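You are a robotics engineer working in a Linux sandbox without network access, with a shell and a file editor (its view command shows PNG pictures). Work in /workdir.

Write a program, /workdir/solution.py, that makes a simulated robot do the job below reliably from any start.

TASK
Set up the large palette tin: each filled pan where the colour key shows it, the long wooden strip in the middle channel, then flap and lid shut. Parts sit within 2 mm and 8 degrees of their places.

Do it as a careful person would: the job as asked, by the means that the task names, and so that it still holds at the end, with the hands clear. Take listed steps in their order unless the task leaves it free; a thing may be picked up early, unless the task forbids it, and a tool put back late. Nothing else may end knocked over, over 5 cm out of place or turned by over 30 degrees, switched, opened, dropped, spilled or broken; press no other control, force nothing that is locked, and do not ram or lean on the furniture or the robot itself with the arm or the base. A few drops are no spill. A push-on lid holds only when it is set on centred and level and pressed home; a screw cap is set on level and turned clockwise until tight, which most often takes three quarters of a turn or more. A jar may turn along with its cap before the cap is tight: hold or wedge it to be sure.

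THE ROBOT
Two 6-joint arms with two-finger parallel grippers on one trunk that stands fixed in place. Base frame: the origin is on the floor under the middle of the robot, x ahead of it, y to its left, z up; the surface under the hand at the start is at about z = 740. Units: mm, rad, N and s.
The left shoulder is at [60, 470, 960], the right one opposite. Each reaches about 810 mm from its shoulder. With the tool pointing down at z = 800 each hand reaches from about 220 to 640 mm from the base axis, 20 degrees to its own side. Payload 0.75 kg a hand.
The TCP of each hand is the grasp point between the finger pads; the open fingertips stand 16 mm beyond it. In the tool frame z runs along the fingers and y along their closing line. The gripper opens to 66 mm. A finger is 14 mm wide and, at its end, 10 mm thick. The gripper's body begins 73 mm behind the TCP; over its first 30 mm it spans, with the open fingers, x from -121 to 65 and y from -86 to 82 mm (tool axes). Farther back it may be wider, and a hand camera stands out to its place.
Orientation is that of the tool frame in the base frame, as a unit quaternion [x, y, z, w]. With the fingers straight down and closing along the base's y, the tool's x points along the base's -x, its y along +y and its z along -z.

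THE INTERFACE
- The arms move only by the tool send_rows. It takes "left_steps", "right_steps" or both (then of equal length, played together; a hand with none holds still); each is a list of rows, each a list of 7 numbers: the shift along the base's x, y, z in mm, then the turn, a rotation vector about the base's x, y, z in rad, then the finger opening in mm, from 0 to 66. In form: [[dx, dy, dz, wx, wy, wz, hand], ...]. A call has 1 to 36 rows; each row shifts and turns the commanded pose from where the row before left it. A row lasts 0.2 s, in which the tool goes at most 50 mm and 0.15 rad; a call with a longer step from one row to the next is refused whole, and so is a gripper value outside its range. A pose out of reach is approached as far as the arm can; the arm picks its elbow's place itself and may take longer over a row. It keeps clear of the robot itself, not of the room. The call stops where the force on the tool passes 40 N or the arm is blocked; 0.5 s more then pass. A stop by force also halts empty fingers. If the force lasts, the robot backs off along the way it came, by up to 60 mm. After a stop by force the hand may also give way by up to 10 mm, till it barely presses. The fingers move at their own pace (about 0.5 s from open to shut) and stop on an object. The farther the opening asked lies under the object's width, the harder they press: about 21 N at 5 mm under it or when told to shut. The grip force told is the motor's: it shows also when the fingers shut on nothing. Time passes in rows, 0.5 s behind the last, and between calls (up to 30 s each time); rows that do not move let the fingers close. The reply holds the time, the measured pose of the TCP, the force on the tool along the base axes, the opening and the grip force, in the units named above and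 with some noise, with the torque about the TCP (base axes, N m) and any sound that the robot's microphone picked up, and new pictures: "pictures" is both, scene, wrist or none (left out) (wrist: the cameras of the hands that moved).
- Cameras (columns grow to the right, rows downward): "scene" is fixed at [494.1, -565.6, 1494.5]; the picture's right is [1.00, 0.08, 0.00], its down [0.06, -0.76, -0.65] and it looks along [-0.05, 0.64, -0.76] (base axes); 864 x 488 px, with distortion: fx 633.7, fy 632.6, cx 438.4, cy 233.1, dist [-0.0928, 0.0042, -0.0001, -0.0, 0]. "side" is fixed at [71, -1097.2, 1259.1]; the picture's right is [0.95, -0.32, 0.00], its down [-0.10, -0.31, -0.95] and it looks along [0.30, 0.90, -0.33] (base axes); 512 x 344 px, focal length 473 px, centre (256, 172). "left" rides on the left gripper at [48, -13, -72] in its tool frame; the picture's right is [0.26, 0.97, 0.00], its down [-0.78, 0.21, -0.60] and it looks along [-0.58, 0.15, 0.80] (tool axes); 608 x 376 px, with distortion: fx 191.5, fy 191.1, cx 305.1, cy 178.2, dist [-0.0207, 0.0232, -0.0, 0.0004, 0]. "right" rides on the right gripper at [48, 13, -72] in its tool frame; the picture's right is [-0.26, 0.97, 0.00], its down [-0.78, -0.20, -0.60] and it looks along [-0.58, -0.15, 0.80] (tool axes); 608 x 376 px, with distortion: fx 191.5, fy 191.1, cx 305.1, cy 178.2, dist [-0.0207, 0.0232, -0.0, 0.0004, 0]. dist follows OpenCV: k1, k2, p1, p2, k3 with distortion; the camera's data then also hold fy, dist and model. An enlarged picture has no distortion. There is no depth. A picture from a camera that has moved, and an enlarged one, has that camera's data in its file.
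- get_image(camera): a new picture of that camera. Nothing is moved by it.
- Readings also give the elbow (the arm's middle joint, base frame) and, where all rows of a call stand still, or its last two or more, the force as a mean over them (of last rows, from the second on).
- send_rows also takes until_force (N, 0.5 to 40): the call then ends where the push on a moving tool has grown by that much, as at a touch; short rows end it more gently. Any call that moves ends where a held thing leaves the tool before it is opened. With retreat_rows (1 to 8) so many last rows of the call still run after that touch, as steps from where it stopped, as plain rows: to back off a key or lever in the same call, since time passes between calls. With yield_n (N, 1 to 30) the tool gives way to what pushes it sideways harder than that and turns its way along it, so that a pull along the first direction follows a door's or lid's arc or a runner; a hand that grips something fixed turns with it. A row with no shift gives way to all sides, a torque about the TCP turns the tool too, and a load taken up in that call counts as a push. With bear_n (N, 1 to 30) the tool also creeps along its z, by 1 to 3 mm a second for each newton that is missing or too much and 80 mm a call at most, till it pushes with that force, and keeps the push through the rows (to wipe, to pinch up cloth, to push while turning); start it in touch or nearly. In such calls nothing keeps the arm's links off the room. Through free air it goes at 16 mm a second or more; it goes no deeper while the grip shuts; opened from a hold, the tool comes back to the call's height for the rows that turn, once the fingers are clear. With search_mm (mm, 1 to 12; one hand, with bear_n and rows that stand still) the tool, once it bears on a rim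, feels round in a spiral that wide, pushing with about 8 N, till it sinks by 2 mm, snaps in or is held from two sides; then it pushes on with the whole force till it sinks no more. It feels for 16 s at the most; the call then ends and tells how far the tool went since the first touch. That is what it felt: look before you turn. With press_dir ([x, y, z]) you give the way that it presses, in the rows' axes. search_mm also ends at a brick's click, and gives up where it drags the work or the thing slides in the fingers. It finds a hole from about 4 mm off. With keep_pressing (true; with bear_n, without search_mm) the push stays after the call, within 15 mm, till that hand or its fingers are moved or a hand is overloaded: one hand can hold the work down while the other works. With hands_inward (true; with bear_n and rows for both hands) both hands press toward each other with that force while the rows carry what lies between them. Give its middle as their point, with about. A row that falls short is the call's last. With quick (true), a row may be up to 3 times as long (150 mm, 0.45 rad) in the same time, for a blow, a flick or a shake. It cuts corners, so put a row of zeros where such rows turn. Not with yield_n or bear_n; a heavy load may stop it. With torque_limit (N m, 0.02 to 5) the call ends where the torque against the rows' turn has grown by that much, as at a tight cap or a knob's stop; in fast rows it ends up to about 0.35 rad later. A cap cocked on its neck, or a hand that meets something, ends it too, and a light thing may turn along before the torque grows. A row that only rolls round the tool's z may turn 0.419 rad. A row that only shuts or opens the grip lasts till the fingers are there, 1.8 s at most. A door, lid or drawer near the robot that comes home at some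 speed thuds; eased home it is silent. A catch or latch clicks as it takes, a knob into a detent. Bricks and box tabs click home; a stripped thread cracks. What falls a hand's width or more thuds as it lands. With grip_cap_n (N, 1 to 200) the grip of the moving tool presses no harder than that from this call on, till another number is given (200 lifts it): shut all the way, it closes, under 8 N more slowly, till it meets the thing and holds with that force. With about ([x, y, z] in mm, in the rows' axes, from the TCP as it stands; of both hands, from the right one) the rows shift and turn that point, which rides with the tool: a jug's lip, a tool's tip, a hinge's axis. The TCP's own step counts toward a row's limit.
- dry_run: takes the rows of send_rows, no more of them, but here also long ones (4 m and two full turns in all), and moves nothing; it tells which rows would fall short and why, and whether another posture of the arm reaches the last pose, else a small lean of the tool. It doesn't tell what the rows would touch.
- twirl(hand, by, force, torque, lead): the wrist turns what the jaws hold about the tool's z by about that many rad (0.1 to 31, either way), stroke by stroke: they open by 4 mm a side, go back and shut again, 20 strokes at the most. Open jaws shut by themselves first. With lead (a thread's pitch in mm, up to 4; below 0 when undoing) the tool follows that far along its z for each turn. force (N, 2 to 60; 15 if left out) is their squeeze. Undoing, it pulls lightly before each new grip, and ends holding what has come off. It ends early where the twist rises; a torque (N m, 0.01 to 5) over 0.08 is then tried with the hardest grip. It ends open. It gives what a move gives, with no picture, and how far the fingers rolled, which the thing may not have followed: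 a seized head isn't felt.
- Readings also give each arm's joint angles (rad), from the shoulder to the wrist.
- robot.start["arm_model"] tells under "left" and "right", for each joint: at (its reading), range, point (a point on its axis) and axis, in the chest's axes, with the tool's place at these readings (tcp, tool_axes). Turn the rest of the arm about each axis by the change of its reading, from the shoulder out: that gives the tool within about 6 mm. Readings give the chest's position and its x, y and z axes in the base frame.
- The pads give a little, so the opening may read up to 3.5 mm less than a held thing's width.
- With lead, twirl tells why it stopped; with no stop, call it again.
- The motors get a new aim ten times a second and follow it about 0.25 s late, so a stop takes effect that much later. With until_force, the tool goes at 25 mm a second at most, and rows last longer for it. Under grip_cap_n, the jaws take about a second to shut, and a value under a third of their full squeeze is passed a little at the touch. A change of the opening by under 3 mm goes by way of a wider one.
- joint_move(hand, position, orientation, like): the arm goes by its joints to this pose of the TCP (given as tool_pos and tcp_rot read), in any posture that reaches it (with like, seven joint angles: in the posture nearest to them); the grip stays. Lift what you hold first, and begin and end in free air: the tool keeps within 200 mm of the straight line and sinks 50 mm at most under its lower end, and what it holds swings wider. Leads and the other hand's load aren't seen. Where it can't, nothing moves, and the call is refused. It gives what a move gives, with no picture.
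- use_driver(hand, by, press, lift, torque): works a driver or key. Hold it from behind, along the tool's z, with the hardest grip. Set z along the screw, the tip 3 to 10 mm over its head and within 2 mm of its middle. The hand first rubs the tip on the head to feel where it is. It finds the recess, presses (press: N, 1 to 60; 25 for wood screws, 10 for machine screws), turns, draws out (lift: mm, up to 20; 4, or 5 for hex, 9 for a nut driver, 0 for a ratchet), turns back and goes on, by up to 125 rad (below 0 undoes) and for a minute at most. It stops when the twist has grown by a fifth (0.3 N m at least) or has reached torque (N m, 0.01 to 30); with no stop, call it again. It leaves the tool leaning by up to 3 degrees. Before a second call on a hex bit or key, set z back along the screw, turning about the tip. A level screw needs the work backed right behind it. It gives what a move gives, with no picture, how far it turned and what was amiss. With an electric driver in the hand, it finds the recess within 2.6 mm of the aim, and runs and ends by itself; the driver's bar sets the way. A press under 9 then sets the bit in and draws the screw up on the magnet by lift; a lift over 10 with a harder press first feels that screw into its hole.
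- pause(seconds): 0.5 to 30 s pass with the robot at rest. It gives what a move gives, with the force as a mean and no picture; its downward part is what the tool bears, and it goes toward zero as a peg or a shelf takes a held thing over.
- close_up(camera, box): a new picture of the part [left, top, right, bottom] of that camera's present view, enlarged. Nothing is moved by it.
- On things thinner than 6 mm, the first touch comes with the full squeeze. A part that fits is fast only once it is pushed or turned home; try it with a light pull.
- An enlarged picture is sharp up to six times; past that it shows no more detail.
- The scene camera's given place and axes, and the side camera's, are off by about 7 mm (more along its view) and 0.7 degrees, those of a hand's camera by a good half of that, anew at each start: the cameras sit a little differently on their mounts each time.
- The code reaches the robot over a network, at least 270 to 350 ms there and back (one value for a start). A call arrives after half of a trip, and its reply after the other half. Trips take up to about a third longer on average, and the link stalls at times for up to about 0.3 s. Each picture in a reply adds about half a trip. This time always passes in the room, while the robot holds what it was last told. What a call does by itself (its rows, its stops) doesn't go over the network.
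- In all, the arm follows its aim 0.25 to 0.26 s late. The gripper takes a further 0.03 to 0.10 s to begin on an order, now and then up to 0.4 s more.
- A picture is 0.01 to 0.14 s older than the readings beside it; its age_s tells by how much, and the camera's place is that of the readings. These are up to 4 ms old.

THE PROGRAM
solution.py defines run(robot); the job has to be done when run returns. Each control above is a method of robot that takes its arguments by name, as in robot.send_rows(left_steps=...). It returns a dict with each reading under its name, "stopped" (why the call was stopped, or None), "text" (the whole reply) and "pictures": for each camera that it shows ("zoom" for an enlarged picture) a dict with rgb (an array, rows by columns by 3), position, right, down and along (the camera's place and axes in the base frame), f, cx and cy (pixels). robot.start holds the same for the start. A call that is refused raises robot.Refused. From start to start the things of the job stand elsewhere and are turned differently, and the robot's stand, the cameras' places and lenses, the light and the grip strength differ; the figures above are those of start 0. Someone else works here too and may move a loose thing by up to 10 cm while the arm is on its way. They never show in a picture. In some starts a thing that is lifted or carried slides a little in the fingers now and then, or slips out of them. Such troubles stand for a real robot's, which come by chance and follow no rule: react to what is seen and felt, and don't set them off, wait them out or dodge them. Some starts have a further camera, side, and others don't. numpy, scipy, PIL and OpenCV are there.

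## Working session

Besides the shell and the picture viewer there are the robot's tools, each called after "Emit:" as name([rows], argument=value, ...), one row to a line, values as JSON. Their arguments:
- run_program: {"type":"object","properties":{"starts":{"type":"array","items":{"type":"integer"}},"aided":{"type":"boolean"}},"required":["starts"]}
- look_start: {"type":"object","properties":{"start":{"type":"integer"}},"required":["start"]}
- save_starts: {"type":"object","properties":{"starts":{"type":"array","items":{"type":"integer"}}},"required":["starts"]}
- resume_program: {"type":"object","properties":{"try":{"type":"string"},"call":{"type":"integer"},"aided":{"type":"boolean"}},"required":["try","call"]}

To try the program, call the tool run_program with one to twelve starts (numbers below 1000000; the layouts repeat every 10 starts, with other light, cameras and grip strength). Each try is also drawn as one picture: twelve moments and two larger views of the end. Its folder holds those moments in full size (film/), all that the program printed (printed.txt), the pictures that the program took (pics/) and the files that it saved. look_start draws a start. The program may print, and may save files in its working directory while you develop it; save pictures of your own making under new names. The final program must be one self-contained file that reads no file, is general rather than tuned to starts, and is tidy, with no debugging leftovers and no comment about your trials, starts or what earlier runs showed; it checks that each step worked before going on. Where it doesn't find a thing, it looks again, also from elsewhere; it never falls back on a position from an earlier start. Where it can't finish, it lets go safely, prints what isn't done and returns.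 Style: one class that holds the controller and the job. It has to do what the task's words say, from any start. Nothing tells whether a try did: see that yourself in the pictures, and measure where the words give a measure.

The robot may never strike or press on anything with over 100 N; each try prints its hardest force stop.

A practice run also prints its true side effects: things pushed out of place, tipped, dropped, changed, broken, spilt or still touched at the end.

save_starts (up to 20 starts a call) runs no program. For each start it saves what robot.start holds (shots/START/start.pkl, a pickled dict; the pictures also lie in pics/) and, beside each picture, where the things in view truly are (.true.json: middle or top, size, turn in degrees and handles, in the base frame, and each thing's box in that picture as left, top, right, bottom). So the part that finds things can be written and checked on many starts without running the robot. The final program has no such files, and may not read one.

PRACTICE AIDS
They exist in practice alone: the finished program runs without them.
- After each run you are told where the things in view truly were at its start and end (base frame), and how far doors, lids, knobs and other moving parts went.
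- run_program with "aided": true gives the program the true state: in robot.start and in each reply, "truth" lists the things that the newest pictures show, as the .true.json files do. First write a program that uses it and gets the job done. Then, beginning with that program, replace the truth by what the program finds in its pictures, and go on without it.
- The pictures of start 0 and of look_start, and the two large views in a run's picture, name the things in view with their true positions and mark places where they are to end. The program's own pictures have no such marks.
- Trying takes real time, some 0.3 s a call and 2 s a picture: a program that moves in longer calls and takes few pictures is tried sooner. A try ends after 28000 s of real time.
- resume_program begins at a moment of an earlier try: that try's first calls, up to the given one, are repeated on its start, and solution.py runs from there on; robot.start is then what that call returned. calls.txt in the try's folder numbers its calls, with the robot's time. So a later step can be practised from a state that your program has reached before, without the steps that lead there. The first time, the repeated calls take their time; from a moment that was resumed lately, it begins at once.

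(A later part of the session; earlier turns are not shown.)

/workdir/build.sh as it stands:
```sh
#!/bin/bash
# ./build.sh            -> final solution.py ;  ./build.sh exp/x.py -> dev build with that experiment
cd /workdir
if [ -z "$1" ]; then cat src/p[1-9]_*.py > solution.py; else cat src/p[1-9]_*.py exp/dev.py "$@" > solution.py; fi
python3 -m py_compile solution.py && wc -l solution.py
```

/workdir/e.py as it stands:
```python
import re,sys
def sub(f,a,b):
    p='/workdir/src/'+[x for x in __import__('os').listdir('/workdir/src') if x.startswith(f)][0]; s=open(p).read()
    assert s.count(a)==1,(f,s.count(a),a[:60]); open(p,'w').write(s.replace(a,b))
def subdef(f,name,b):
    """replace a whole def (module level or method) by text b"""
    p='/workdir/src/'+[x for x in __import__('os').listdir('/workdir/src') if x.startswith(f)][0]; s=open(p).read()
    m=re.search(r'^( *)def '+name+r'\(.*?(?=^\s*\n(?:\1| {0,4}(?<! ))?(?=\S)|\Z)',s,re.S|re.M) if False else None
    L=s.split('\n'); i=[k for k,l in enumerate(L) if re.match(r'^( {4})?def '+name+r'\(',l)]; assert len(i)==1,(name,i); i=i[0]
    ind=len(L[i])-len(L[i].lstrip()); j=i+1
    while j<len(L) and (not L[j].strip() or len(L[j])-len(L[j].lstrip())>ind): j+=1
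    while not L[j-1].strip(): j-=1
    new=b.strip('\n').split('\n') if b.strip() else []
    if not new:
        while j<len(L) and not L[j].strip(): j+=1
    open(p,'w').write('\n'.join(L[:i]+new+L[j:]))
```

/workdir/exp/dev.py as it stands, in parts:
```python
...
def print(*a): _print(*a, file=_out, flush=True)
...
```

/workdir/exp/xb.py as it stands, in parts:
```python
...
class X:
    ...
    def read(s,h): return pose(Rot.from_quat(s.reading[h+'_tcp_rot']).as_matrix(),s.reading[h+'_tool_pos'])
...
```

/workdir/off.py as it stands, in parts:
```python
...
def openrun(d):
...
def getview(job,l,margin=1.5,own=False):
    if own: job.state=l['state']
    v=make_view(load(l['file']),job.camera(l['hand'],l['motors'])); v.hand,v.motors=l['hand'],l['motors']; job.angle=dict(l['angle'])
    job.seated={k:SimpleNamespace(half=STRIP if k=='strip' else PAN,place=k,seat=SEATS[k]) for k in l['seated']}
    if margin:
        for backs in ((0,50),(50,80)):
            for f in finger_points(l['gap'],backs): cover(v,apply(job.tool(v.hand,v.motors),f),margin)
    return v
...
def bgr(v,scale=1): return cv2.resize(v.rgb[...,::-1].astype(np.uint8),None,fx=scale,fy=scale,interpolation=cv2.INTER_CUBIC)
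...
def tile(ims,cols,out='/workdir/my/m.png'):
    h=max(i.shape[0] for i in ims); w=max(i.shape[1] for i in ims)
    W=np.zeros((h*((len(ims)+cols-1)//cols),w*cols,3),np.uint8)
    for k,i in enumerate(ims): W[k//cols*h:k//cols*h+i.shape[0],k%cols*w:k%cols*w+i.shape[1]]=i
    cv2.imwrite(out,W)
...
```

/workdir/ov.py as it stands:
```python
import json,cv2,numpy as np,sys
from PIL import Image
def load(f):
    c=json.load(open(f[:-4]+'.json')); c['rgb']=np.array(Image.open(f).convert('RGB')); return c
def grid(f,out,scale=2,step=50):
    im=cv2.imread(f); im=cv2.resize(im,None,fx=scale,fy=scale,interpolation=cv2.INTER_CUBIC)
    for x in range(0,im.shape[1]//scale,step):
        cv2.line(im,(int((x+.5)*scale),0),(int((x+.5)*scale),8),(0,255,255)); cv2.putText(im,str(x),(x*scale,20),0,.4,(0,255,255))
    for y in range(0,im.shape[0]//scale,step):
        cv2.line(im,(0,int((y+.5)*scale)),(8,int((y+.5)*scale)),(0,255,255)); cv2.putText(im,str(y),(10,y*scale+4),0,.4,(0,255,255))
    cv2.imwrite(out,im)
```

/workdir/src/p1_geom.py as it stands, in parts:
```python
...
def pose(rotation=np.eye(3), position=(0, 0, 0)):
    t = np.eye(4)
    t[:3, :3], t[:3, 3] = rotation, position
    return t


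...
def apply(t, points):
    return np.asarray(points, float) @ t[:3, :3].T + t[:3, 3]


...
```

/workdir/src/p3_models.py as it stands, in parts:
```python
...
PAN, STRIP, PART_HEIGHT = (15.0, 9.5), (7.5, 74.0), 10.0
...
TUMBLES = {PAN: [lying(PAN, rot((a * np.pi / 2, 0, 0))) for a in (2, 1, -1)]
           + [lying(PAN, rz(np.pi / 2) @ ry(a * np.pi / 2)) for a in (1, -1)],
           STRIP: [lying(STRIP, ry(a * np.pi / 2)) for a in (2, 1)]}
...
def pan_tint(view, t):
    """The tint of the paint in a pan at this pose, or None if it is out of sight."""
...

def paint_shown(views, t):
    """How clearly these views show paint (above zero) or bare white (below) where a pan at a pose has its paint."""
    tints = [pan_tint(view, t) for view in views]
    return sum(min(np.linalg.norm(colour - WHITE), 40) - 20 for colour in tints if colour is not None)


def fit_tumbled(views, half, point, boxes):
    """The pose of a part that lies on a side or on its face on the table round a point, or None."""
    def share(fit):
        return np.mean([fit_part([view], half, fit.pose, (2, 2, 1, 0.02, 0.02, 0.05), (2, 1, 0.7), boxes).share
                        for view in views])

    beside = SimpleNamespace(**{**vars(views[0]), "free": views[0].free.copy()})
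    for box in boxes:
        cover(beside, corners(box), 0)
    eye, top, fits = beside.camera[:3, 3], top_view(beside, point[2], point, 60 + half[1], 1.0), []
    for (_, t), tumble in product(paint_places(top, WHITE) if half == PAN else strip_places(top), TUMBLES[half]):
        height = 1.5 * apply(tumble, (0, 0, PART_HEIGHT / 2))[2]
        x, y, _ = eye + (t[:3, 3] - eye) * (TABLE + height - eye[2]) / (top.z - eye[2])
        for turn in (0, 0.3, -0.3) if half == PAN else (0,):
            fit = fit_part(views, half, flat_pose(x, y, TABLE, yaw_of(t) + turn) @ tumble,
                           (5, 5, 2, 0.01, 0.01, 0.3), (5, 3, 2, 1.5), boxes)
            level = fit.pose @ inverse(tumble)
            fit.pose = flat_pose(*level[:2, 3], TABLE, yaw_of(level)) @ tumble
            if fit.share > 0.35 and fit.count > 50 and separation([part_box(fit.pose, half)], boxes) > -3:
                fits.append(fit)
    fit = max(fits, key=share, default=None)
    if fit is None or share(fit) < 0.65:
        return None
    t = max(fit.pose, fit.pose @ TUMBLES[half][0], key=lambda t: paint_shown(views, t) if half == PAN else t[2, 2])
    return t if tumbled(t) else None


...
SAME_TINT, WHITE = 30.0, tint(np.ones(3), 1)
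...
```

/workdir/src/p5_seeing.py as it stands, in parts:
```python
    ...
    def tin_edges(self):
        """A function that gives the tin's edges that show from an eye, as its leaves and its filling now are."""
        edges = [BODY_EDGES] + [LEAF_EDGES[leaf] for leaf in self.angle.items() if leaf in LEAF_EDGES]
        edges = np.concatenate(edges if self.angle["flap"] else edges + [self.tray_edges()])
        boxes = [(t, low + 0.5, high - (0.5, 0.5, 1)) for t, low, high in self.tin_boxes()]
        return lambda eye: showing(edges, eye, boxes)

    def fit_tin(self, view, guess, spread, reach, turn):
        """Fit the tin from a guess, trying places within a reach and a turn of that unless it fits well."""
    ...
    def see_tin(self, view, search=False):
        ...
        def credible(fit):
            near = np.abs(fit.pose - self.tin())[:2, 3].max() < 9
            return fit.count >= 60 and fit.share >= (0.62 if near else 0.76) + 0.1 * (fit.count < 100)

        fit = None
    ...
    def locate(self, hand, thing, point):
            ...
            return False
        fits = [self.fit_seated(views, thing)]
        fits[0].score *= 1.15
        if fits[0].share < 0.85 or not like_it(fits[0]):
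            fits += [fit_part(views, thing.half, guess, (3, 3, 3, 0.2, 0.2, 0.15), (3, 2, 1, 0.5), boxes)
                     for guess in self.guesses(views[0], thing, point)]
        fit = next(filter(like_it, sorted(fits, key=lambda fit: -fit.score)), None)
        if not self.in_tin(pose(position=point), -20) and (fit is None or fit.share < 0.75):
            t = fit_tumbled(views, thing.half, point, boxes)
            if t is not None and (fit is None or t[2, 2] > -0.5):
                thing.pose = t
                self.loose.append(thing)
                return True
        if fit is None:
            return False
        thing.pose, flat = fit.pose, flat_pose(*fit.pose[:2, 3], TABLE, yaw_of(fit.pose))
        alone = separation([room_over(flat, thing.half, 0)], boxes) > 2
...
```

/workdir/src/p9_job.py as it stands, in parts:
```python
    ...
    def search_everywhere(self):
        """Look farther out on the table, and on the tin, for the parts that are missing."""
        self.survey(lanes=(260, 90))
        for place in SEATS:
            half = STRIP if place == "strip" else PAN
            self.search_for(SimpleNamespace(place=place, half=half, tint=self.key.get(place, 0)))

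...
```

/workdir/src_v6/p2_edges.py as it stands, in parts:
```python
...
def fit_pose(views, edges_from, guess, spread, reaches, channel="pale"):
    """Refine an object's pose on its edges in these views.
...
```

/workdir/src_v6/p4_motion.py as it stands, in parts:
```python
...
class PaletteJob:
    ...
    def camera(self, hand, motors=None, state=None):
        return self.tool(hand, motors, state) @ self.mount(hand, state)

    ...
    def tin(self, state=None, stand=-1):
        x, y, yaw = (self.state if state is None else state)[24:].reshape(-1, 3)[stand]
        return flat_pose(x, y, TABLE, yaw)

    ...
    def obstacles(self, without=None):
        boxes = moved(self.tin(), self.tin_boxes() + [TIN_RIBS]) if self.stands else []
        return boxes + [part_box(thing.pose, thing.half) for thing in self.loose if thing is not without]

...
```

Emit:
run_program(starts=[64,74,84,63], aided=true)

```text
start 64: the program ran to its end; ended at 251 s after 104 calls; force stops 0; side effects: none; picture: runs/033_start64/film.png
truly, at the start (base frame, mm): large palette tin middle [420.0, -55.0, 748.0], turned -90.0 degrees; filled pan middle [270.0, 103.0, 745.0], turned 103.0 degrees; filled pan middle [385.0, -179.0, 745.0], turned -88.0 degrees; filled pan middle [430.0, 148.0, 745.0], turned 91.0 degrees; filled pan middle [269.0, -198.0, 745.0], turned -144.0 degrees; filled pan middle [514.0, -182.0, 745.0], turned -64.0 degrees; filled pan middle [447.0, -216.0, 745.0], turned 159.0 degrees; filled pan middle [287.0, -37.0, 745.0], turned -121.0 degrees; filled pan middle [488.0, 142.0, 745.0], turned 94.0 degrees; filled pan middle [587.0, -153.0, 745.0], turned -54.0 degrees; filled pan middle [573.0, -238.0, 745.0], turned -27.0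 degrees; filled pan middle [333.0, -135.0, 745.0], turned 144.0 degrees; filled pan middle [306.0, -246.0, 745.0], turned 72.0 degrees; filled pan middle [243.0, -279.0, 745.0], turned 98.0 degrees; filled pan middle [602.0, -16.0, 745.0], turned -67.0 degrees; long wooden strip middle [516.0, 63.0, 745.0], turned 0.0 degrees
truly, at the end (base frame, mm): large palette tin middle [420.0, -55.0, 748.0], turned -90.0 degrees; filled pan middle [270.0, 103.0, 745.0], turned 103.0 degrees; filled pan middle [385.0, -179.0, 745.0], turned -88.0 degrees; filled pan middle [430.0, 148.0, 745.0], turned 91.0 degrees; filled pan middle [269.0, -198.0, 745.0], turned -144.0 degrees; filled pan middle [514.0, -182.0, 745.0], turned -64.0 degrees; filled pan middle [447.0, -216.0, 745.0], turned 159.0 degrees; filled pan middle [287.0, -37.0, 745.0], turned -121.0 degrees; filled pan middle [488.0, 142.0, 745.0], turned 94.0 degrees; filled pan middle [587.0, -153.0, 745.0], turned -54.0 degrees; filled pan middle [573.0, -238.0, 745.0], turned -27.0 degrees; filled pan middle [333.0, -135.0, 745.0], turned 144.0 degrees; filled pan middle [306.0, -246.0, 745.0], turned 72.0 degrees; filled pan middle [243.0, -279.0, 745.0], turned 98.0 degrees; filled pan middle [395.0, -120.0, 748.0], turned 90.0 degrees; long wooden strip middle [516.0, 63.0, 745.0], turned 0.0 degrees

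start 74: the program ran to its end; ended at 204 s after 87 calls; force stops 0; side effects: none; picture: runs/033_start74/film.png
truly, at the start (base frame, mm): large palette tin middle [420.0, -55.0, 748.0], turned -90.0 degrees; filled pan middle [270.0, 103.0, 745.0], turned 103.0 degrees; filled pan middle [386.0, -179.0, 745.0], turned -88.0 degrees; filled pan middle [430.0, 148.0, 745.0], turned 91.0 degrees; filled pan middle [269.0, -197.0, 745.0], turned -144.0 degrees; filled pan middle [514.0, -182.0, 745.0], turned -64.0 degrees; filled pan middle [448.0, -216.0, 745.0], turned 159.0 degrees; filled pan middle [287.0, -37.0, 745.0], turned -121.0 degrees; filled pan middle [488.0, 142.0, 745.0], turned 94.0 degrees; filled pan middle [587.0, -153.0, 745.0], turned -53.0 degrees; filled pan middle [573.0, -238.0, 745.0], turned -27.0 degrees; filled pan middle [333.0, -135.0, 745.0], turned 144.0 degrees; filled pan middle [306.0, -246.0, 745.0], turned 72.0 degrees; filled pan middle [243.0, -279.0, 745.0], turned 98.0 degrees; filled pan middle [602.0, -15.0, 745.0], turned -67.0 degrees; long wooden strip middle [516.0, 63.0, 745.0], turned 0.0 degrees
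truly, at the end (base frame, mm): large palette tin middle [420.0, -55.0, 748.0], turned -90.0 degrees; filled pan middle [270.0, 103.0, 745.0], turned 103.0 degrees; filled pan middle [386.0, -179.0, 745.0], turned -88.0 degrees; filled pan middle [430.0, 148.0, 745.0], turned 91.0 degrees; filled pan middle [269.0, -197.0, 745.0], turned -144.0 degrees; filled pan middle [514.0, -182.0, 745.0], turned -64.0 degrees; filled pan middle [448.0, -216.0, 745.0], turned 159.0 degrees; filled pan middle [287.0, -37.0, 745.0], turned -121.0 degrees; filled pan middle [488.0, 142.0, 745.0], turned 94.0 degrees; filled pan middle [587.0, -153.0, 745.0], turned -53.0 degrees; filled pan middle [573.0, -238.0, 745.0], turned -27.0 degrees; filled pan middle [333.0, -135.0, 745.0], turned 144.0 degrees; filled pan middle [306.0, -246.0, 745.0], turned 72.0 degrees; filled pan middle [243.0, -279.0, 745.0], turned 98.0 degrees; filled pan middle [395.0, -120.0, 748.0], turned 89.0 degrees; long wooden strip middle [516.0, 63.0, 745.0], turned 0.0 degrees

start 84: the program ran to its end; ended at 193 s after 84 calls; force stops 0; side effects: none; picture: runs/033_start84/film.png
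truly, at the start (base frame, mm): large palette tin middle [420.0, -55.0, 748.0], turned -90.0 degrees; filled pan middle [270.0, 103.0, 745.0], turned 103.0 degrees; filled pan middle [385.0, -179.0, 745.0], turned -88.0 degrees; filled pan middle [430.0, 148.0, 745.0], turned 91.0 degrees; filled pan middle [269.0, -198.0, 745.0], turned -144.0 degrees; filled pan middle [514.0, -182.0, 745.0], turned -64.0 degrees; filled pan middle [447.0, -216.0, 745.0], turned 159.0 degrees; filled pan middle [287.0, -37.0, 745.0], turned -121.0 degrees; filled pan middle [488.0, 142.0, 745.0], turned 94.0 degrees; filled pan middle [587.0, -153.0, 745.0], turned -54.0 degrees; filled pan middle [573.0, -238.0, 745.0], turned -27.0 degrees; filled pan middle [333.0, -135.0, 745.0], turned 144.0 degrees; filled pan middle [306.0, -246.0, 745.0], turned 72.0 degrees; filled pan middle [243.0, -279.0, 745.0], turned 98.0 degrees; filled pan middle [602.0, -16.0, 745.0], turned -67.0 degrees; long wooden strip middle [516.0, 63.0, 745.0], turned 0.0 degrees
truly, at the end (base frame, mm): large palette tin middle [420.0, -55.0, 748.0], turned -90.0 degrees; filled pan middle [270.0, 103.0, 745.0], turned 103.0 degrees; filled pan middle [385.0, -179.0, 745.0], turned -88.0 degrees; filled pan middle [430.0, 148.0, 745.0], turned 91.0 degrees; filled pan middle [269.0, -198.0, 745.0], turned -144.0 degrees; filled pan middle [514.0, -182.0, 745.0], turned -64.0 degrees; filled pan middle [447.0, -216.0, 745.0], turned 159.0 degrees; filled pan middle [287.0, -37.0, 745.0], turned -121.0 degrees; filled pan middle [488.0, 142.0, 745.0], turned 94.0 degrees; filled pan middle [578.0, -182.0, 745.0], turned -50.0 degrees; filled pan middle [573.0, -238.0, 745.0], turned -27.0 degrees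; filled pan middle [333.0, -135.0, 745.0], turned 144.0 degrees; filled pan middle [306.0, -246.0, 745.0], turned 72.0 degrees; filled pan middle [243.0, -279.0, 745.0], turned 98.0 degrees; filled pan middle [395.0, -120.0, 748.0], turned -89.0 degrees; long wooden strip middle [516.0, 63.0, 745.0], turned 0.0 degrees

start 63: the program ran to its end; ended at 580 s after 205 calls; force stops 0; side effects: none; picture: runs/033_start63/film.png
truly, at the start (base frame, mm): large palette tin middle [450.0, -108.0, 748.0], turned -89.0 degrees; filled pan middle [351.0, 53.0, 745.0], turned 96.0 degrees; filled pan middle [476.0, 58.0, 745.0], turned 82.0 degrees; filled pan middle [331.0, -7.0, 745.0], turned -47.0 degrees; filled pan middle [460.0, -285.0, 745.0], turned -161.0 degrees; filled pan middle [561.0, -204.0, 745.0], turned -75.0 degrees; filled pan middle [423.0, -231.0, 745.0], turned 166.0 degrees; filled pan middle [605.0, 63.0, 745.0], turned -35.0 degrees; filled pan middle [304.0, 97.0, 745.0], turned -169.0 degrees; filled pan middle [418.0, 69.0, 745.0], turned 142.0 degrees; filled pan middle [512.0, -284.0, 745.0], turned 140.0 degrees; filled pan middle [351.0, -193.0, 745.0], turned -81.0 degrees; filled pan middle [626.0, -284.0, 745.0], turned 171.0 degrees; filled pan middle [565.0, -260.0, 745.0], turned 163.0 degrees; filled pan middle [542.0, 73.0, 745.0], turned -148.0 degrees; long wooden strip middle [555.0, 6.0, 745.0], turned -1.0 degrees
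truly, at the end (base frame, mm): large palette tin middle [450.0, -108.0, 748.0], turned -89.0 degrees; filled pan middle [307.0, 42.0, 745.0], turned 6.0 degrees; filled pan middle [476.0, 58.0, 745.0], turned 82.0 degrees; filled pan middle [331.0, -7.0, 745.0], turned -47.0 degrees; filled pan middle [460.0, -285.0, 745.0], turned -161.0 degrees; filled pan middle [561.0, -204.0, 745.0], turned -75.0 degrees; filled pan middle [390.0, 21.0, 749.0], turned 1.0 degrees; filled pan middle [605.0, 63.0, 745.0], turned -35.0 degrees; filled pan middle [304.0, 97.0, 745.0], turned -169.0 degrees; filled pan middle [418.0, 69.0, 745.0], turned 142.0 degrees; filled pan middle [512.0, -284.0, 745.0], turned 140.0 degrees; filled pan middle [351.0, -193.0, 745.0], turned -81.0 degrees; filled pan middle [626.0, -284.0, 745.0], turned 171.0 degrees; filled pan middle [565.0, -260.0, 745.0], turned 163.0 degrees; filled pan middle [542.0, 73.0, 745.0], turned -148.0 degrees; long wooden strip middle [555.0, 6.0, 745.0], turned -1.0 degrees
```

```bash
cd /workdir && for k in 64 74 84 63; do echo == $k; tail -n +6 runs/033_start$k/dev.txt | cut -c1-190; done
```

```text
== 64
[120s #50] DRAG 6 [603.2  -5.9 740. ] ('right', 2, 0.68) c 3.5 [ 24.9 -60.1   0. ]
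[132s #53]   press ('right', 2, 0.68) 4.0
[148s #59]   tip [203.8  -2.8  14.3] [9.8, 10.1, 0.4]
[156s #64]   locate 6 True [625.4 -59.  740. ] [(0.79, 258)]
[156s #64] [([587.0, -153.0, 745.0], -54.0), ([573.0, -238.0, 745.0], -27.0), ([622.0, -66.0, 745.0], -45.0)]
[156s #64] DRAG 6 [625.4 -59.  740. ] ('right', 1, 0.68) c 2.3 [-17.2 -41.6   0. ]
[163s #66]   press ('right', 1, 0.68) 4.0
[176s #71]   tip [190.5 -43.   14.3] [9.0, 8.7, -0.9]
[182s #74]   NEW STAND [425.9 -68.7   0.8] [  1.3 -19.8]
[186s #76]   locate 6 True [613.2 -92.  740. ] [(0.7, 231)]
[186s #76] [([587.0, -153.0, 745.0], -54.0), ([573.0, -238.0, 745.0], -27.0), ([608.0, -100.0, 745.0], -46.0)]
[186s #76] MOVE 6 [613.2 -92.  740. ] right w 19.0 lean 26 x 5 gap 25.0 c 4.9 seat
[210s #84]   NEW STAND [424.6 -48.8   0.5] [-1.3 20. ]
[210s #85]   hold [ 1.1 -0.2 -1.5] [-0.3 -0.6 -1. ]
[214s #88]   hold [-0.6 -0.2 -0.7] [-0.  3. -1.]
[236s #98]   release [ 0.8  0.7 12.5] [ 0.6 -0.2 -0.4]
[250s #104]   locate 6 True SEATED [(0.6, 197)]
[250s #104] [([587.0, -153.0, 745.0], -54.0), ([573.0, -238.0, 745.0], -27.0)]
== 74
[113s #50] DRAG 6 [604.6  -7.1 740. ] ('right', 2, 0.68) c 3.6 [  0. -90.   0.]
[126s #53]   press ('right', 2, 0.68) 4.0
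[140s #58]   tip [184.8 -39.8  14.5] [8.0, 5.8, 0.3]
[145s #61]   NEW STAND [426.2 -68.6   0.6] [  1.2 -19.5]
[149s #63]   locate 6 True [610.8 -91.2 740. ] [(0.71, 234)]
[149s #63] [([587.0, -153.0, 745.0], -53.0), ([573.0, -238.0, 745.0], -27.0), ([606.0, -98.0, 745.0], -70.0)]
[149s #63] MOVE 6 [610.8 -91.2 740. ] right w 19.0 lean 26 x 9 gap 31.0 c 3.9 seat
[173s #71]   NEW STAND [425.5 -49.3   0.2] [-0.7 19.4]
[173s #72]   hold [-0.2 -0.2 -1.4] [-0.6  2.5 -1.8]
[189s #81]   release [-0.  -0.  12.6] [0.1 0.1 0.4]
[203s #87]   locate 6 True SEATED [(0.62, 202)]
[203s #87] [([587.0, -153.0, 745.0], -53.0), ([573.0, -238.0, 745.0], -27.0)]
== 84
[114s #50] DRAG 6 [605.9  -7.  740. ] ('right', 2, 0.68) c 2.7 [  0. -90.   0.]
[126s #53]   press ('right', 2, 0.68) 4.0
[136s #57]   tip [180.5 -42.7  14.8] [7.7, 5.6, 0.8]
[145s #62]   locate 6 True [614.2 -91.2 740. ] [(0.65, 213)]
[145s #62] [([587.0, -153.0, 745.0], -54.0), ([573.0, -238.0, 745.0], -27.0), ([609.0, -98.0, 745.0], -67.0)]
[145s #62] MOVE 6 [614.2 -91.2 740. ] right w 19.0 lean 26 x 5 gap 31.0 c 3.5 seat
[180s #78]   release [ 0.3  1.1 12.6] [ 1.5 -0.4  1. ]
[192s #84]   locate 6 True SEATED [(0.62, 204)]
[192s #84] [([578.0, -182.0, 745.0], -50.0), ([573.0, -238.0, 745.0], -27.0)]
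== 63
[112s #50] MOVE 12 [ 420.8 -230.6  740. ] right w 30.0 lean 43 x 7 gap 42.0 c 9.1 [389.8  12.9]
[165s #68]   locate 12 True [388.3  10.7 749.5] [(0.0, 0)]
[165s #68]     NOW 12 [388.4   5.7 749.5] up [ 0. -1.  0.] yaw 1 ([392.0, 6.0, 749.0], -90.0, [19.0, 30.0, 10.0])
[165s #68] MOVE 12 [388.3  10.7 749.5] left w 30.0 lean -14 x -6 gap 42.0 c 0.4 [406.1   4.7]
[205s #78]   hold [ 0.2 -1.  -0.2] [-1.4 -0.2 -0.5]
[221s #86]   locate 12 True [404.7  10.  750. ] [(0.0, 0)]
[221s #86]     NOW 12 [404.7  10.  745. ] up [ 0. -0. -1.] yaw 1 ([409.0, 9.0, 745.0], -89.0, [19.0, 30.0, 10.0])
[221s #86] RIGHTING to z -0.22
[221s #86] MOVE 12 [404.7  10.  750. ] left w 30.0 lean 43 x 0 gap 42.0 c 9.1 [385.1  23.8]
[269s #102]   locate 12 True [390.6  24.3 749.5] [(0.0, 0)]
[269s #102]     NOW 12 [385.6  24.1 749.5] up [-1. -0. -0.] yaw 92 ([390.0, 24.0, 749.0], 1.0, [19.0, 30.0, 10.0])
[269s #102] RIGHTING to z 0.75
[269s #102] MOVE 12 [390.6  24.3 749.5] right w 30.0 lean -14 x 3 gap 42.0 c 0.5 [406.1   4.7]
[293s #105]   refit [ 1.5 -0.6  0.2] [(0.77, 77)]
[309s #112]   hold [0.1 1.9 3. ] [18.5  0.2 -0.1]
[328s #121]   locate 12 True [405.3  -2.1 750. ] [(0.0, 0)]
[328s #121]     NOW 12 [405.3  -2.1 745. ] up [ 0. -0. -1.] yaw 3 ([409.0, -2.0, 745.0], 92.0, [19.0, 30.0, 10.0])
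[328s #121] RIGHTING to z -0.22
[328s #121] MOVE 12 [405.3  -2.1 750. ] left w 30.0 lean 43 x 0 gap 42.0 c 10.1 [385.1  23.8]
[359s #130]   hold [-0.   0.6  0.8] [-0.3 -0.1 -0.1]
[377s #138]   locate 12 True [392.5  22.7 749.5] [(0.0, 0)]
[377s #138]     NOW 12 [387.5  22.5 749.5] up [-1. -0. -0.] yaw 92 ([391.0, 22.0, 749.0], -179.0, [19.0, 30.0, 10.0])
[377s #138] RIGHTING to z 0.75
[377s #138] MOVE 12 [392.5  22.7 749.5] right w 30.0 lean -20 x 2 gap 42.0 c 0.6 [406.1   4.7]
[418s #147]   hold [0.2 0.9 1.2] [11.2 -0.2 -0.3]
[435s #155]   locate 12 True [403.7   0.8 750. ] [(0.0, 0)]
[435s #155]     NOW 12 [403.7   0.8 745. ] up [ 0. -0. -1.] yaw 2 ([407.0, 1.0, 745.0], -89.0, [19.0, 30.0, 10.0])
[435s #155] RIGHTING to z -0.22
[435s #155] MOVE 12 [403.7   0.8 750. ] left w 30.0 lean 43 x 0 gap 42.0 c 11.1 [385.1  23.8]
[486s #172]   locate 12 True [391.3  21.8 749.5] [(0.0, 0)]
[486s #172]     NOW 12 [386.3  21.6 749.5] up [-1. -0. -0.] yaw 92 ([390.0, 21.0, 749.0], 1.0, [19.0, 30.0, 10.0])
[486s #172] MOVE 7 [345.3  53.  740. ] left w 30.0 lean 43 x 4 gap 42.0 c 11.0 [289.1  23.8]
[515s #181]   hold [ 0.1  0.5 -1. ] [ 1.   0.1 -0. ]
[532s #189]   locate 7 True [302.6  25.9 749.5] [(0.0, 0)]
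[532s #189]     NOW 7 [297.6  25.9 749.5] up [-1.  0. -0.] yaw 90 ([302.0, 26.0, 749.0], 179.0, [19.0, 30.0, 10.0])
[532s #189] MOVE 7 [302.6  25.9 749.5] left w 30.0 lean -14 x -6 gap 42.0 c 0.3 [290.7  39.9]
[545s #191]   refit [ 0.7 -0.9 -0.2] [(0.75, 75)]
[562s #197]   hold [ 0.3  4.1 -1. ] [2.7 0.2 0.5]
[580s #205]   locate 7 True [303.3  42.3 740. ] [(0.91, 298)]
[580s #205]     NOW 7 [303.3  42.3 745. ] up [0. 0. 1.] yaw 97 ([307.0, 42.0, 745.0], 6.0, [19.0, 30.0, 10.0])
```

```bash
cd /workdir && cat > t59.py <<'EOF'
from off import *
ims=[]
for run,ns in (('033_start63',(100,102)),('033_start63',(187,189)),('033_start64',(74,76))):
    job,L=openrun(run)
    for l in L:
        if l['n'] in ns:
            v=getview(job,l,0,True); im=bgr(v); cv2.putText(im,str(l['n']),(5,20),0,.7,(0,255,255),2); ims.append(im); print(l['n'],v.camera[:3,3])
tile(ims,2)
EOF
python3 t59.py; grep -n "def fit_tin" -A22 src/p5_seeing.py;  grep -n "def tin_edges" -A14 src/p5_seeing.py; grep -n "^SIGHT" -B1 src/p*.py
```

```text
100 [365.85  37.65 912.56]
102 [281.11  15.94 880.31]
187 [277.12  39.07 912.78]
189 [189.    16.46 882.  ]
74 [ 535.54 -143.18  890.14]
76 [511.89 -64.51 877.47]
110:    def fit_tin(self, view, guess, spread, reach, turn):
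111-        """Fit the tin from a guess, trying places within a reach and a turn of that unless it fits well."""
112-        edges = self.tin_edges()
113-        fit = fit_pose([view], edges, guess, spread, (2, 1, 0.6))
114-        if fit.share > 0.92:
115-            return fit
116-        places = edge_places(view, guess, edges(apply(inverse(guess), view.camera[:3, 3])), reach, turn)
117-        return best_fit([fit] + [fit_pose([view], edges, t, spread, (3, 2, 1, 0.6)) for t in places])
118-
119-    def search_tin(self, view):
120-        """Fit the open tin wherever it is in the view, however badly the camera is placed; None if it isn't there."""
121-        eye, ray, spread = view.camera[:3, 3], view.camera[:3, :3] @ SIGHT, (25, 25, 15, 0.06, 0.06, 0.15)
122-        top = top_view(view, TABLE + 12, eye + ray * (TABLE - eye[2]) / ray[2], 330, 3.0)
123-        outer, fits = np.concatenate([BODY_EDGES, LEAF_EDGES["flap", 0.0], LEAF_EDGES["lid", 0.0]]), []
124-        for _, t in tin_places(top):
125-            t = fit_pose([view], lambda eye: showing(outer, eye), shifted(t, -12 * UP), spread, (12, 8, 5, 3)).pose
126-            fits.append(fit_pose([view], self.tin_edges(), t, spread, (2, 1, 0.6)))
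127-        fit = fits and self.fit_tin(view, best_fit(fits).pose, spread, 25, 0.05)
128-        return fit if fits and fit.share > 0.75 and fit.count > 200 else None
129-
130-    def see_tin(self, view, search=False):
131-        """The tin's pose as this view gives it, or None. The calibration learns from it."""
132-        def predictor(stand):
103:    def tin_edges(self):
104-        """A function that gives the tin's edges that show from an eye, as its leaves and its filling now are."""
105-        edges = [BODY_EDGES] + [LEAF_EDGES[leaf] for leaf in self.angle.items() if leaf in LEAF_EDGES]
106-        edges = np.concatenate(edges if self.angle["flap"] else edges + [self.tray_edges()])
107-        boxes = [(t, low + 0.5, high - (0.5, 0.5, 1)) for t, low, high in self.tin_boxes()]
108-        return lambda eye: showing(edges, eye, boxes)
109-
110-    def fit_tin(self, view, guess, spread, reach, turn):
111-        """Fit the tin from a guess, trying places within a reach and a turn of that unless it fits well."""
112-        edges = self.tin_edges()
113-        fit = fit_pose([view], edges, guess, spread, (2, 1, 0.6))
114-        if fit.share > 0.92:
115-            return fit
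116-        places = edge_places(view, guess, edges(apply(inverse(guess), view.camera[:3, 3])), reach, turn)
117-        return best_fit([fit] + [fit_pose([view], edges, t, spread, (3, 2, 1, 0.6)) for t in places])
src/p3_models.py-481-# The middle of the part of a hand's picture that the fingers leave free.
src/p3_models.py:482:SIGHT = unit((0, -0.55, 1))
```

View /workdir/my/m.png

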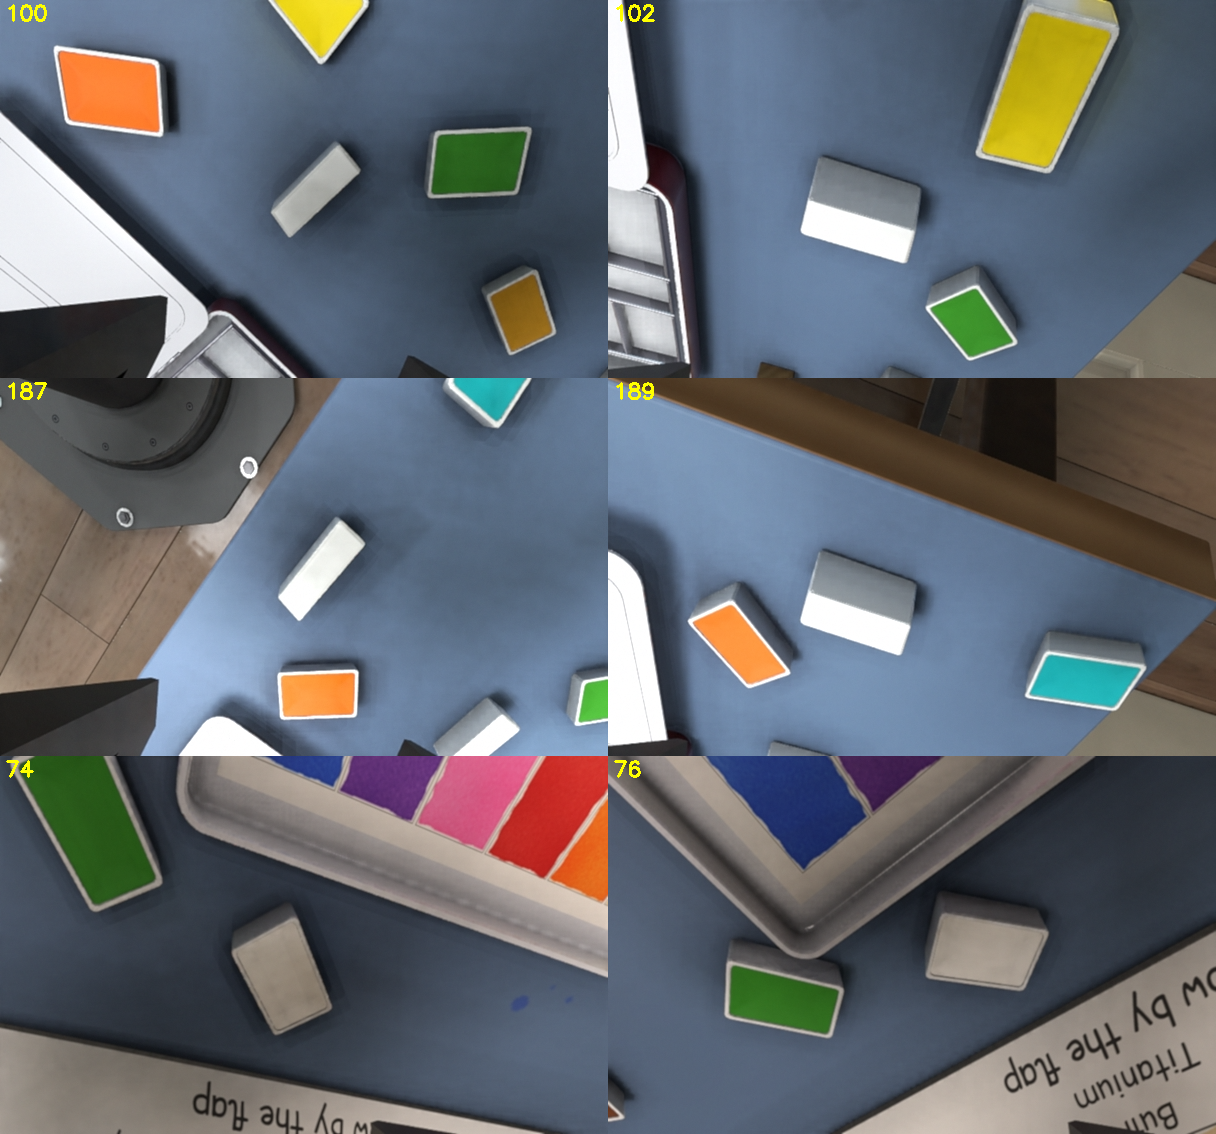

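```bash
cd /workdir && cat > t60.py <<'EOF'
from off import *
for run,ns in (('033_start64',(62,64,74,76,84,87,90,102,104)),('033_start74',(61,63,71,74,77))):
    job,L=openrun(run)
    for l in L:
        if l['n'] in ns:
            st=l['state'][:27]; l['state']=st
            v=getview(job,l,1.5,True); sp=np.array((4.5,4.5,1.2,.006,.006,.045))
            f0=fit_pose([v],job.tin_edges(),job.tin(),sp,(2,1,.6)); f=job.fit_tin(v,job.tin(),sp,28,.155)
            print(run,l['n'],'stay %.2f %d'%(f0.share,f0.count),'best %.2f %d'%(f.share,f.count),(f.pose-job.tin())[:2,3],np.sqrt(np.diag(np.linalg.inv(f.information+1e-9*np.eye(6))))[:2])
EOF
python3 t60.py; grep -h "NEW STAND" runs/02[5-9]*/dev.txt runs/03[0-2]*/dev.txt | grep -v "\] 0$" | cut -c1-80 | tail -20
```

```text
033_start64 62 stay 0.94 30 best 0.94 30 [0.77 0.01] [  922.3  28514.66]
033_start64 64 stay 1.00 32 best 1.00 32 [2.07 0.02] [ 5372.17 31312.31]
033_start64 74 stay 0.91 58 best 0.87 60 [  1.49 -19.51] [0.28 0.76]
033_start64 76 stay 0.94 46 best 0.94 46 [ 2.34 -1.55] [0.83 2.12]
033_start64 84 stay 0.86 245 best 0.86 245 [-0.15 -0.41] [0.09 0.08]
033_start64 87 stay 0.83 237 best 0.83 237 [-0.01 -0.37] [0.12 0.06]
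033_start64 102 stay 0.84 175 best 0.84 175 [ 0.27 -0.29] [0.11 0.08]
033_start64 104 stay 0.51 131 best 0.88 232 [ 0.4  -1.26] [0.13 0.04]
033_start74 61 stay 0.88 67 best 0.87 71 [  1.34 -19.46] [0.22 0.38]
033_start74 63 stay 0.92 48 best 0.92 48 [ 2.06 -1.41] [0.79 1.54]
033_start74 71 stay 0.82 221 best 0.82 221 [ 0.34 -0.55] [0.15 0.13]
033_start74 74 stay 0.81 217 best 0.80 219 [ 0.56 -0.65] [0.08 0.07]
[1107s #459]   NEW STAND [429.5 -40.3 -89.3] [ 3.4 -0.5]
[1489s #609]   NEW STAND [437.2 -40.7 -90.7] [ 7.  -0.2]
[978s #402]   NEW STAND [406.5 -54.1  -2.4] [-0.2  1.5]
[1587s #634]   NEW STAND [407.8 -58.5   0.1] [ 0.4 -2.8]
[1624s #648]   NEW STAND [408.6 -53.3   0.3] [1.2 4.8]
[908s #396]   NEW STAND [427.1 -49.9   3. ] [-0.9 -0.8]
[1418s #605]   NEW STAND [427.5 -48.8   0.9] [-0.3  0.8]
[1458s #620]   NEW STAND [428.5 -54.1   0.8] [ 0.8 -4.9]
[1031s #428]   NEW STAND [ 448.7 -111.     4.1] [ 1.3 -4. ]
[1440s #593]   NEW STAND [ 449.7 -107.3    1.7] [0.  1.7]
[1464s #603]   NEW STAND [ 448.3 -101.8    2.1] [-1.1  5.6]
[1498s #616]   NEW STAND [ 449.1 -103.6    0.2] [-0.4 -1.7]
[976s #394]   NEW STAND [424.1 -47.5  -1. ] [-1.3  2.1]
[902s #378]   NEW STAND [432.8  -4.5  -2.8] [ 0.9 -2.8]
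[1345s #542]   NEW STAND [434.   -1.9  -4.7] [0.7 3.2]
[1405s #565]   NEW STAND [433.3  -2.4  -6.3] [-1.  -1.5]
[764s #337]   NEW STAND [421.5 -11.7   0.8] [ 0.3 -1.7]
[1368s #571]   NEW STAND [421.3  -9.7  -0.1] [-0.2  2.2]
[1399s #584]   NEW STAND [422.8  -5.5   0.3] [1.1 4.2]
[233s #93]   NEW STAND [421.7 -48.1   1.2] [-3.9  0.6]
```

```bash
cd /workdir && cat > /tmp/ed.py <<'EOF'
exec(open('/workdir/e.py').read())
sub('p5','''            near = np.abs(fit.pose - self.tin())[:2, 3].max() < 9
            return fit.count >= 60 and fit.share >= (0.62 if near else 0.76) + 0.1 * (fit.count < 100)
''','''            count, share = (60, 0.62) if np.abs(fit.pose - self.tin())[:2, 3].max() < 9 else (130, 0.76)
            return fit.count >= count and fit.share >= share + 0.1 * (fit.count < 100)
''')
subdef('p3','paint_shown','''def paint_shown(views, t, wanted):
    """How clearly these views show a tint (above zero) or bare plastic (below) where a pan at a pose has its paint.

    Lightness counts for little, since a pan's sides lie in shade.
    """
    def apart(a, b):
        return np.linalg.norm((a - b) * (0.2, 1, 1))

    tints = [pan_tint(view, t) for view in views]
    return sum(apart(colour, WHITE) - apart(colour, wanted) for colour in tints if colour is not None)
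''')
sub('p3','''def fit_tumbled(views, half, point, boxes):
    """The pose of a part that lies on a side or on its face on the table round a point, or None."""
''','''def fit_tumbled(views, thing, point, boxes):
    """The pose of a part that lies on a side or on its face on the table round a point, or None.

    Where the views don't tell on which side its paint is, that is taken to face as it last did.
    """
    def likelihood(t):
        return paint_shown(views, t, thing.tint) + 8 * t[:2, 2] @ thing.pose[:2, 2] if half == PAN else t[2, 2]

''')
sub('p3','''    beside = SimpleNamespace(**{**vars(views[0]), "free": views[0].free.copy()})
''','''    half, beside = thing.half, SimpleNamespace(**{**vars(views[0]), "free": views[0].free.copy()})
''')
sub('p3','''key=lambda t: paint_shown(views, t) if half == PAN else t[2, 2])''','key=likelihood)')
sub('p5','fit_tumbled(views, thing.half, point, boxes)','fit_tumbled(views, thing, point, boxes)')
sub('p9','SimpleNamespace(place=place, half=half, tint=self.key.get(place, 0))','SimpleNamespace(place=place, half=half, tint=self.key.get(place, 0), pose=np.eye(4))')
EOF
python3 /tmp/ed.py; cat > t56.py <<'EOF'
from off import *
def case(run,ns,point,place,truth):
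    job,L=openrun(run); views=[getview(job,l,1.5,True) for l in L if l['n'] in ns]; job.seated={}
    r=fit_tumbled(views,SimpleNamespace(half=PAN,tint=job.key[place],pose=np.eye(4)),np.array([*point,754.]),job.obstacles()); print(run,ns,truth,'->',None if r is None else (apply(r,(0,0,5)),r[:3,2],paint_shown(views,r,job.key[place]),paint_shown(views,r@TUMBLES[PAN][0],job.key[place])))
case('032_start63',(84,86),(373,85),12,(381,95,'down'))
case('032_start61',(100,102),(259,60),3,(261,52,'side'))
case('031_start50',(66,68),(241,-8),5,(255,-10,'side'))
case('031_start53',(183,185),(294,51),0,(296,55,'end'))
case('031_start53',(107,109),(306,27),7,(318,24,'side +x'))
case('033_start63',(100,102),(385,24),12,(390,24,'side +x'))
case('033_start63',(187,189),(289,24),7,(302,26,'side +x'))
case('033_start63',(66,68),(389,12),12,(392,6,'side -y'))
EOF
python3 t56.py | sed 's/np.float64//g;s/array//g'; python3 t30.py 0 1 2 3 4 5 6 7 8 9 2>&1 | tail -12 | cut -c1-200
```

```text
032_start63 (84, 86) (381, 95, 'down') -> (([377.93,  96.33, 745.  ]), ([ 0.,  0., -1.]), 0, (-125.14211335842333))
032_start61 (100, 102) (261, 52, 'side') -> (([262.79,  53.66, 749.5 ]), ([ 0.73, -0.69,  0.  ]), 0, (-26.25794685045974))
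031_start50 (66, 68) (255, -10, 'side') -> (([249.07,  -7.93, 749.5 ]), ([-1.  , -0.08, -0.  ]), (3.1349408812727466), 0)
031_start53 (183, 185) (296, 55, 'end') -> (([291.43,  56.2 , 755.  ]), ([-0.06,  1.  ,  0.  ]), 0, 0)
031_start53 (107, 109) (318, 24, 'side +x') -> (([314.4,  23.6, 749.5]), ([ 0.77, -0.64,  0.  ]), 0, (-83.70529793535616))
033_start63 (100, 102) (390, 24, 'side +x') -> (([385.62,  24.28, 749.5 ]), ([1.  , 0.03, 0.  ]), 0, (-54.14158689601241))
033_start63 (187, 189) (302, 26, 'side +x') -> (([297.54,  25.95, 749.5 ]), ([ 1., -0.,  0.]), 0, (-84.8880145781406))
033_start63 (66, 68) (392, 6, 'side -y') -> (([388.42,   5.78, 749.5 ]), ([ 0.01, -1.  ,  0.  ]), 0, 0)
0 24s 17 r0.4/-14/19 r1.7/0/19 r0.2/-7/19 r2.4/-20/19 r0.1/0/19 r1.5/-14/19 r2.2/14/30 l2.6/26/19 r2.8/20/30 r2.9/-20/30 l1.3/-7/19->[246   8] r1.2/-7/19 FLAP r2.3/-7/19->[246  -8] FLAP r1.6/-7/19->[2
1 14s 16 r1.2/-20/19 r1.7/0/19 r0.2/-7/19 r2.5/-14/30 r2.5/14/30 r1.3/-20/19 r1.7/0/19 l2.9/26/19 r3.1/26/30 l3.7/26/30 r5.7/26/19 FLAP l1.1/0/19->[262   8] FLAP r1.2/7/19->[262 -40] r1.1/0/19 r1.1/0/
2 15s 17 r0.1/0/19 r0.1/0/19 r0.1/0/19 r2.0/0/30 r1.1/0/19 r1.1/0/19 r1.8/-7/19 r1.6/-14/19 r2.4/-7/30 r1.2/-7/19 r1.7/0/30 r3.3/26/30 r3.9/-14/19 DRAG l c2.8 [-60.  25.] l2.5/26/19->[326  -8] r1.1/0/
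3 38s 19 r0.8/-14/19 r0.5/0/19 r0.1/0/19 r2.5/-7/30 r2.1/-14/19 r0.8/-20/19 r1.1/0/19 r2.0/14/30 r1.2/-7/19 r2.8/26/19 r6.3/26/30 l1.7/20/19->[342   8] r1.1/0/19 l3.2/32/30->[342   8] r1.1/0/19 FLAP r
4 19s 19 r2.3/-14/30 r0.1/0/19 l1.7/-20/19 r1.1/0/19 r1.7/0/19 r1.7/0/19 l1.9/26/19 r1.2/-7/19 r1.2/-7/19 r1.2/-7/19 DRAG r c0.6 [-21. -21.] r2.8/20/19 DRAG r c2.5 [  0. -90.] r2.5/20/19 FLAP r2.5/14/
5 14s 16 l2.1/-14/30 r0.1/0/19 r1.7/0/19 r0.7/-14/19 l1.8/-20/19 l0.2/-7/19 r2.2/-20/19 r1.7/-20/19 l1.8/-20/19 r2.8/-20/30 l4.2/26/30 r4.5/14/30 r4.9/26/30 FLAP r1.9/-7/19->[246  -8] l1.8/-7/19 S l1.
6 18s 18 l0.1/0/19 l2.0/-7/19 l0.3/-7/19 l0.9/20/19 l1.1/0/19 l1.2/0/19 r2.0/20/19 l2.9/-20/19 l3.0/26/19 r3.1/-20/30 r3.7/26/30 r1.6/-7/19->[246  -8] l1.2/-7/19 FLAP l1.9/0/30->[262   8] FLAP r1.3/7/
7 16s 16 l1.6/-20/19 r1.3/20/19 r0.6/-14/19 l2.0/-20/19 l1.1/0/19 l0.9/-20/19 r1.8/-7/19 r2.8/20/30 r3.0/26/30 r3.2/26/30 r3.6/26/30 FLAP r1.2/7/30->[ 278 -120] FLAP l3.3/14/19->[262 120] r1.1/0/19 r3
8 33s 17 l0.4/-14/19 r0.6/-14/19 r0.2/7/19 r2.3/0/30 r1.7/0/19 r1.8/-7/19 r1.9/20/19 r0.3/-7/19 r2.2/-14/19 r2.2/-14/30 l3.4/-20/19 r11.7/38/19->[294  -8] r1.7/0/19 l11.9/43/19->[294   8] r1.2/-7/19 F
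9 22s 15 r1.7/7/19 r0.6/-14/19 r0.1/0/19 r1.1/0/19 r1.2/-7/19 r1.7/0/19 r2.5/14/30 l2.9/20/30 l3.0/26/19 l3.6/26/30 DRAG r c2.2 [  0. -90.] r3.0/-20/30 FLAP l1.5/-7/30->[262  72] r1.4/-14/19 S l1.5/-1
```

```bash
cd /workdir && cp -r src src_v7 && ./build.sh exp/y7.py
```

```text
2368 solution.py
```

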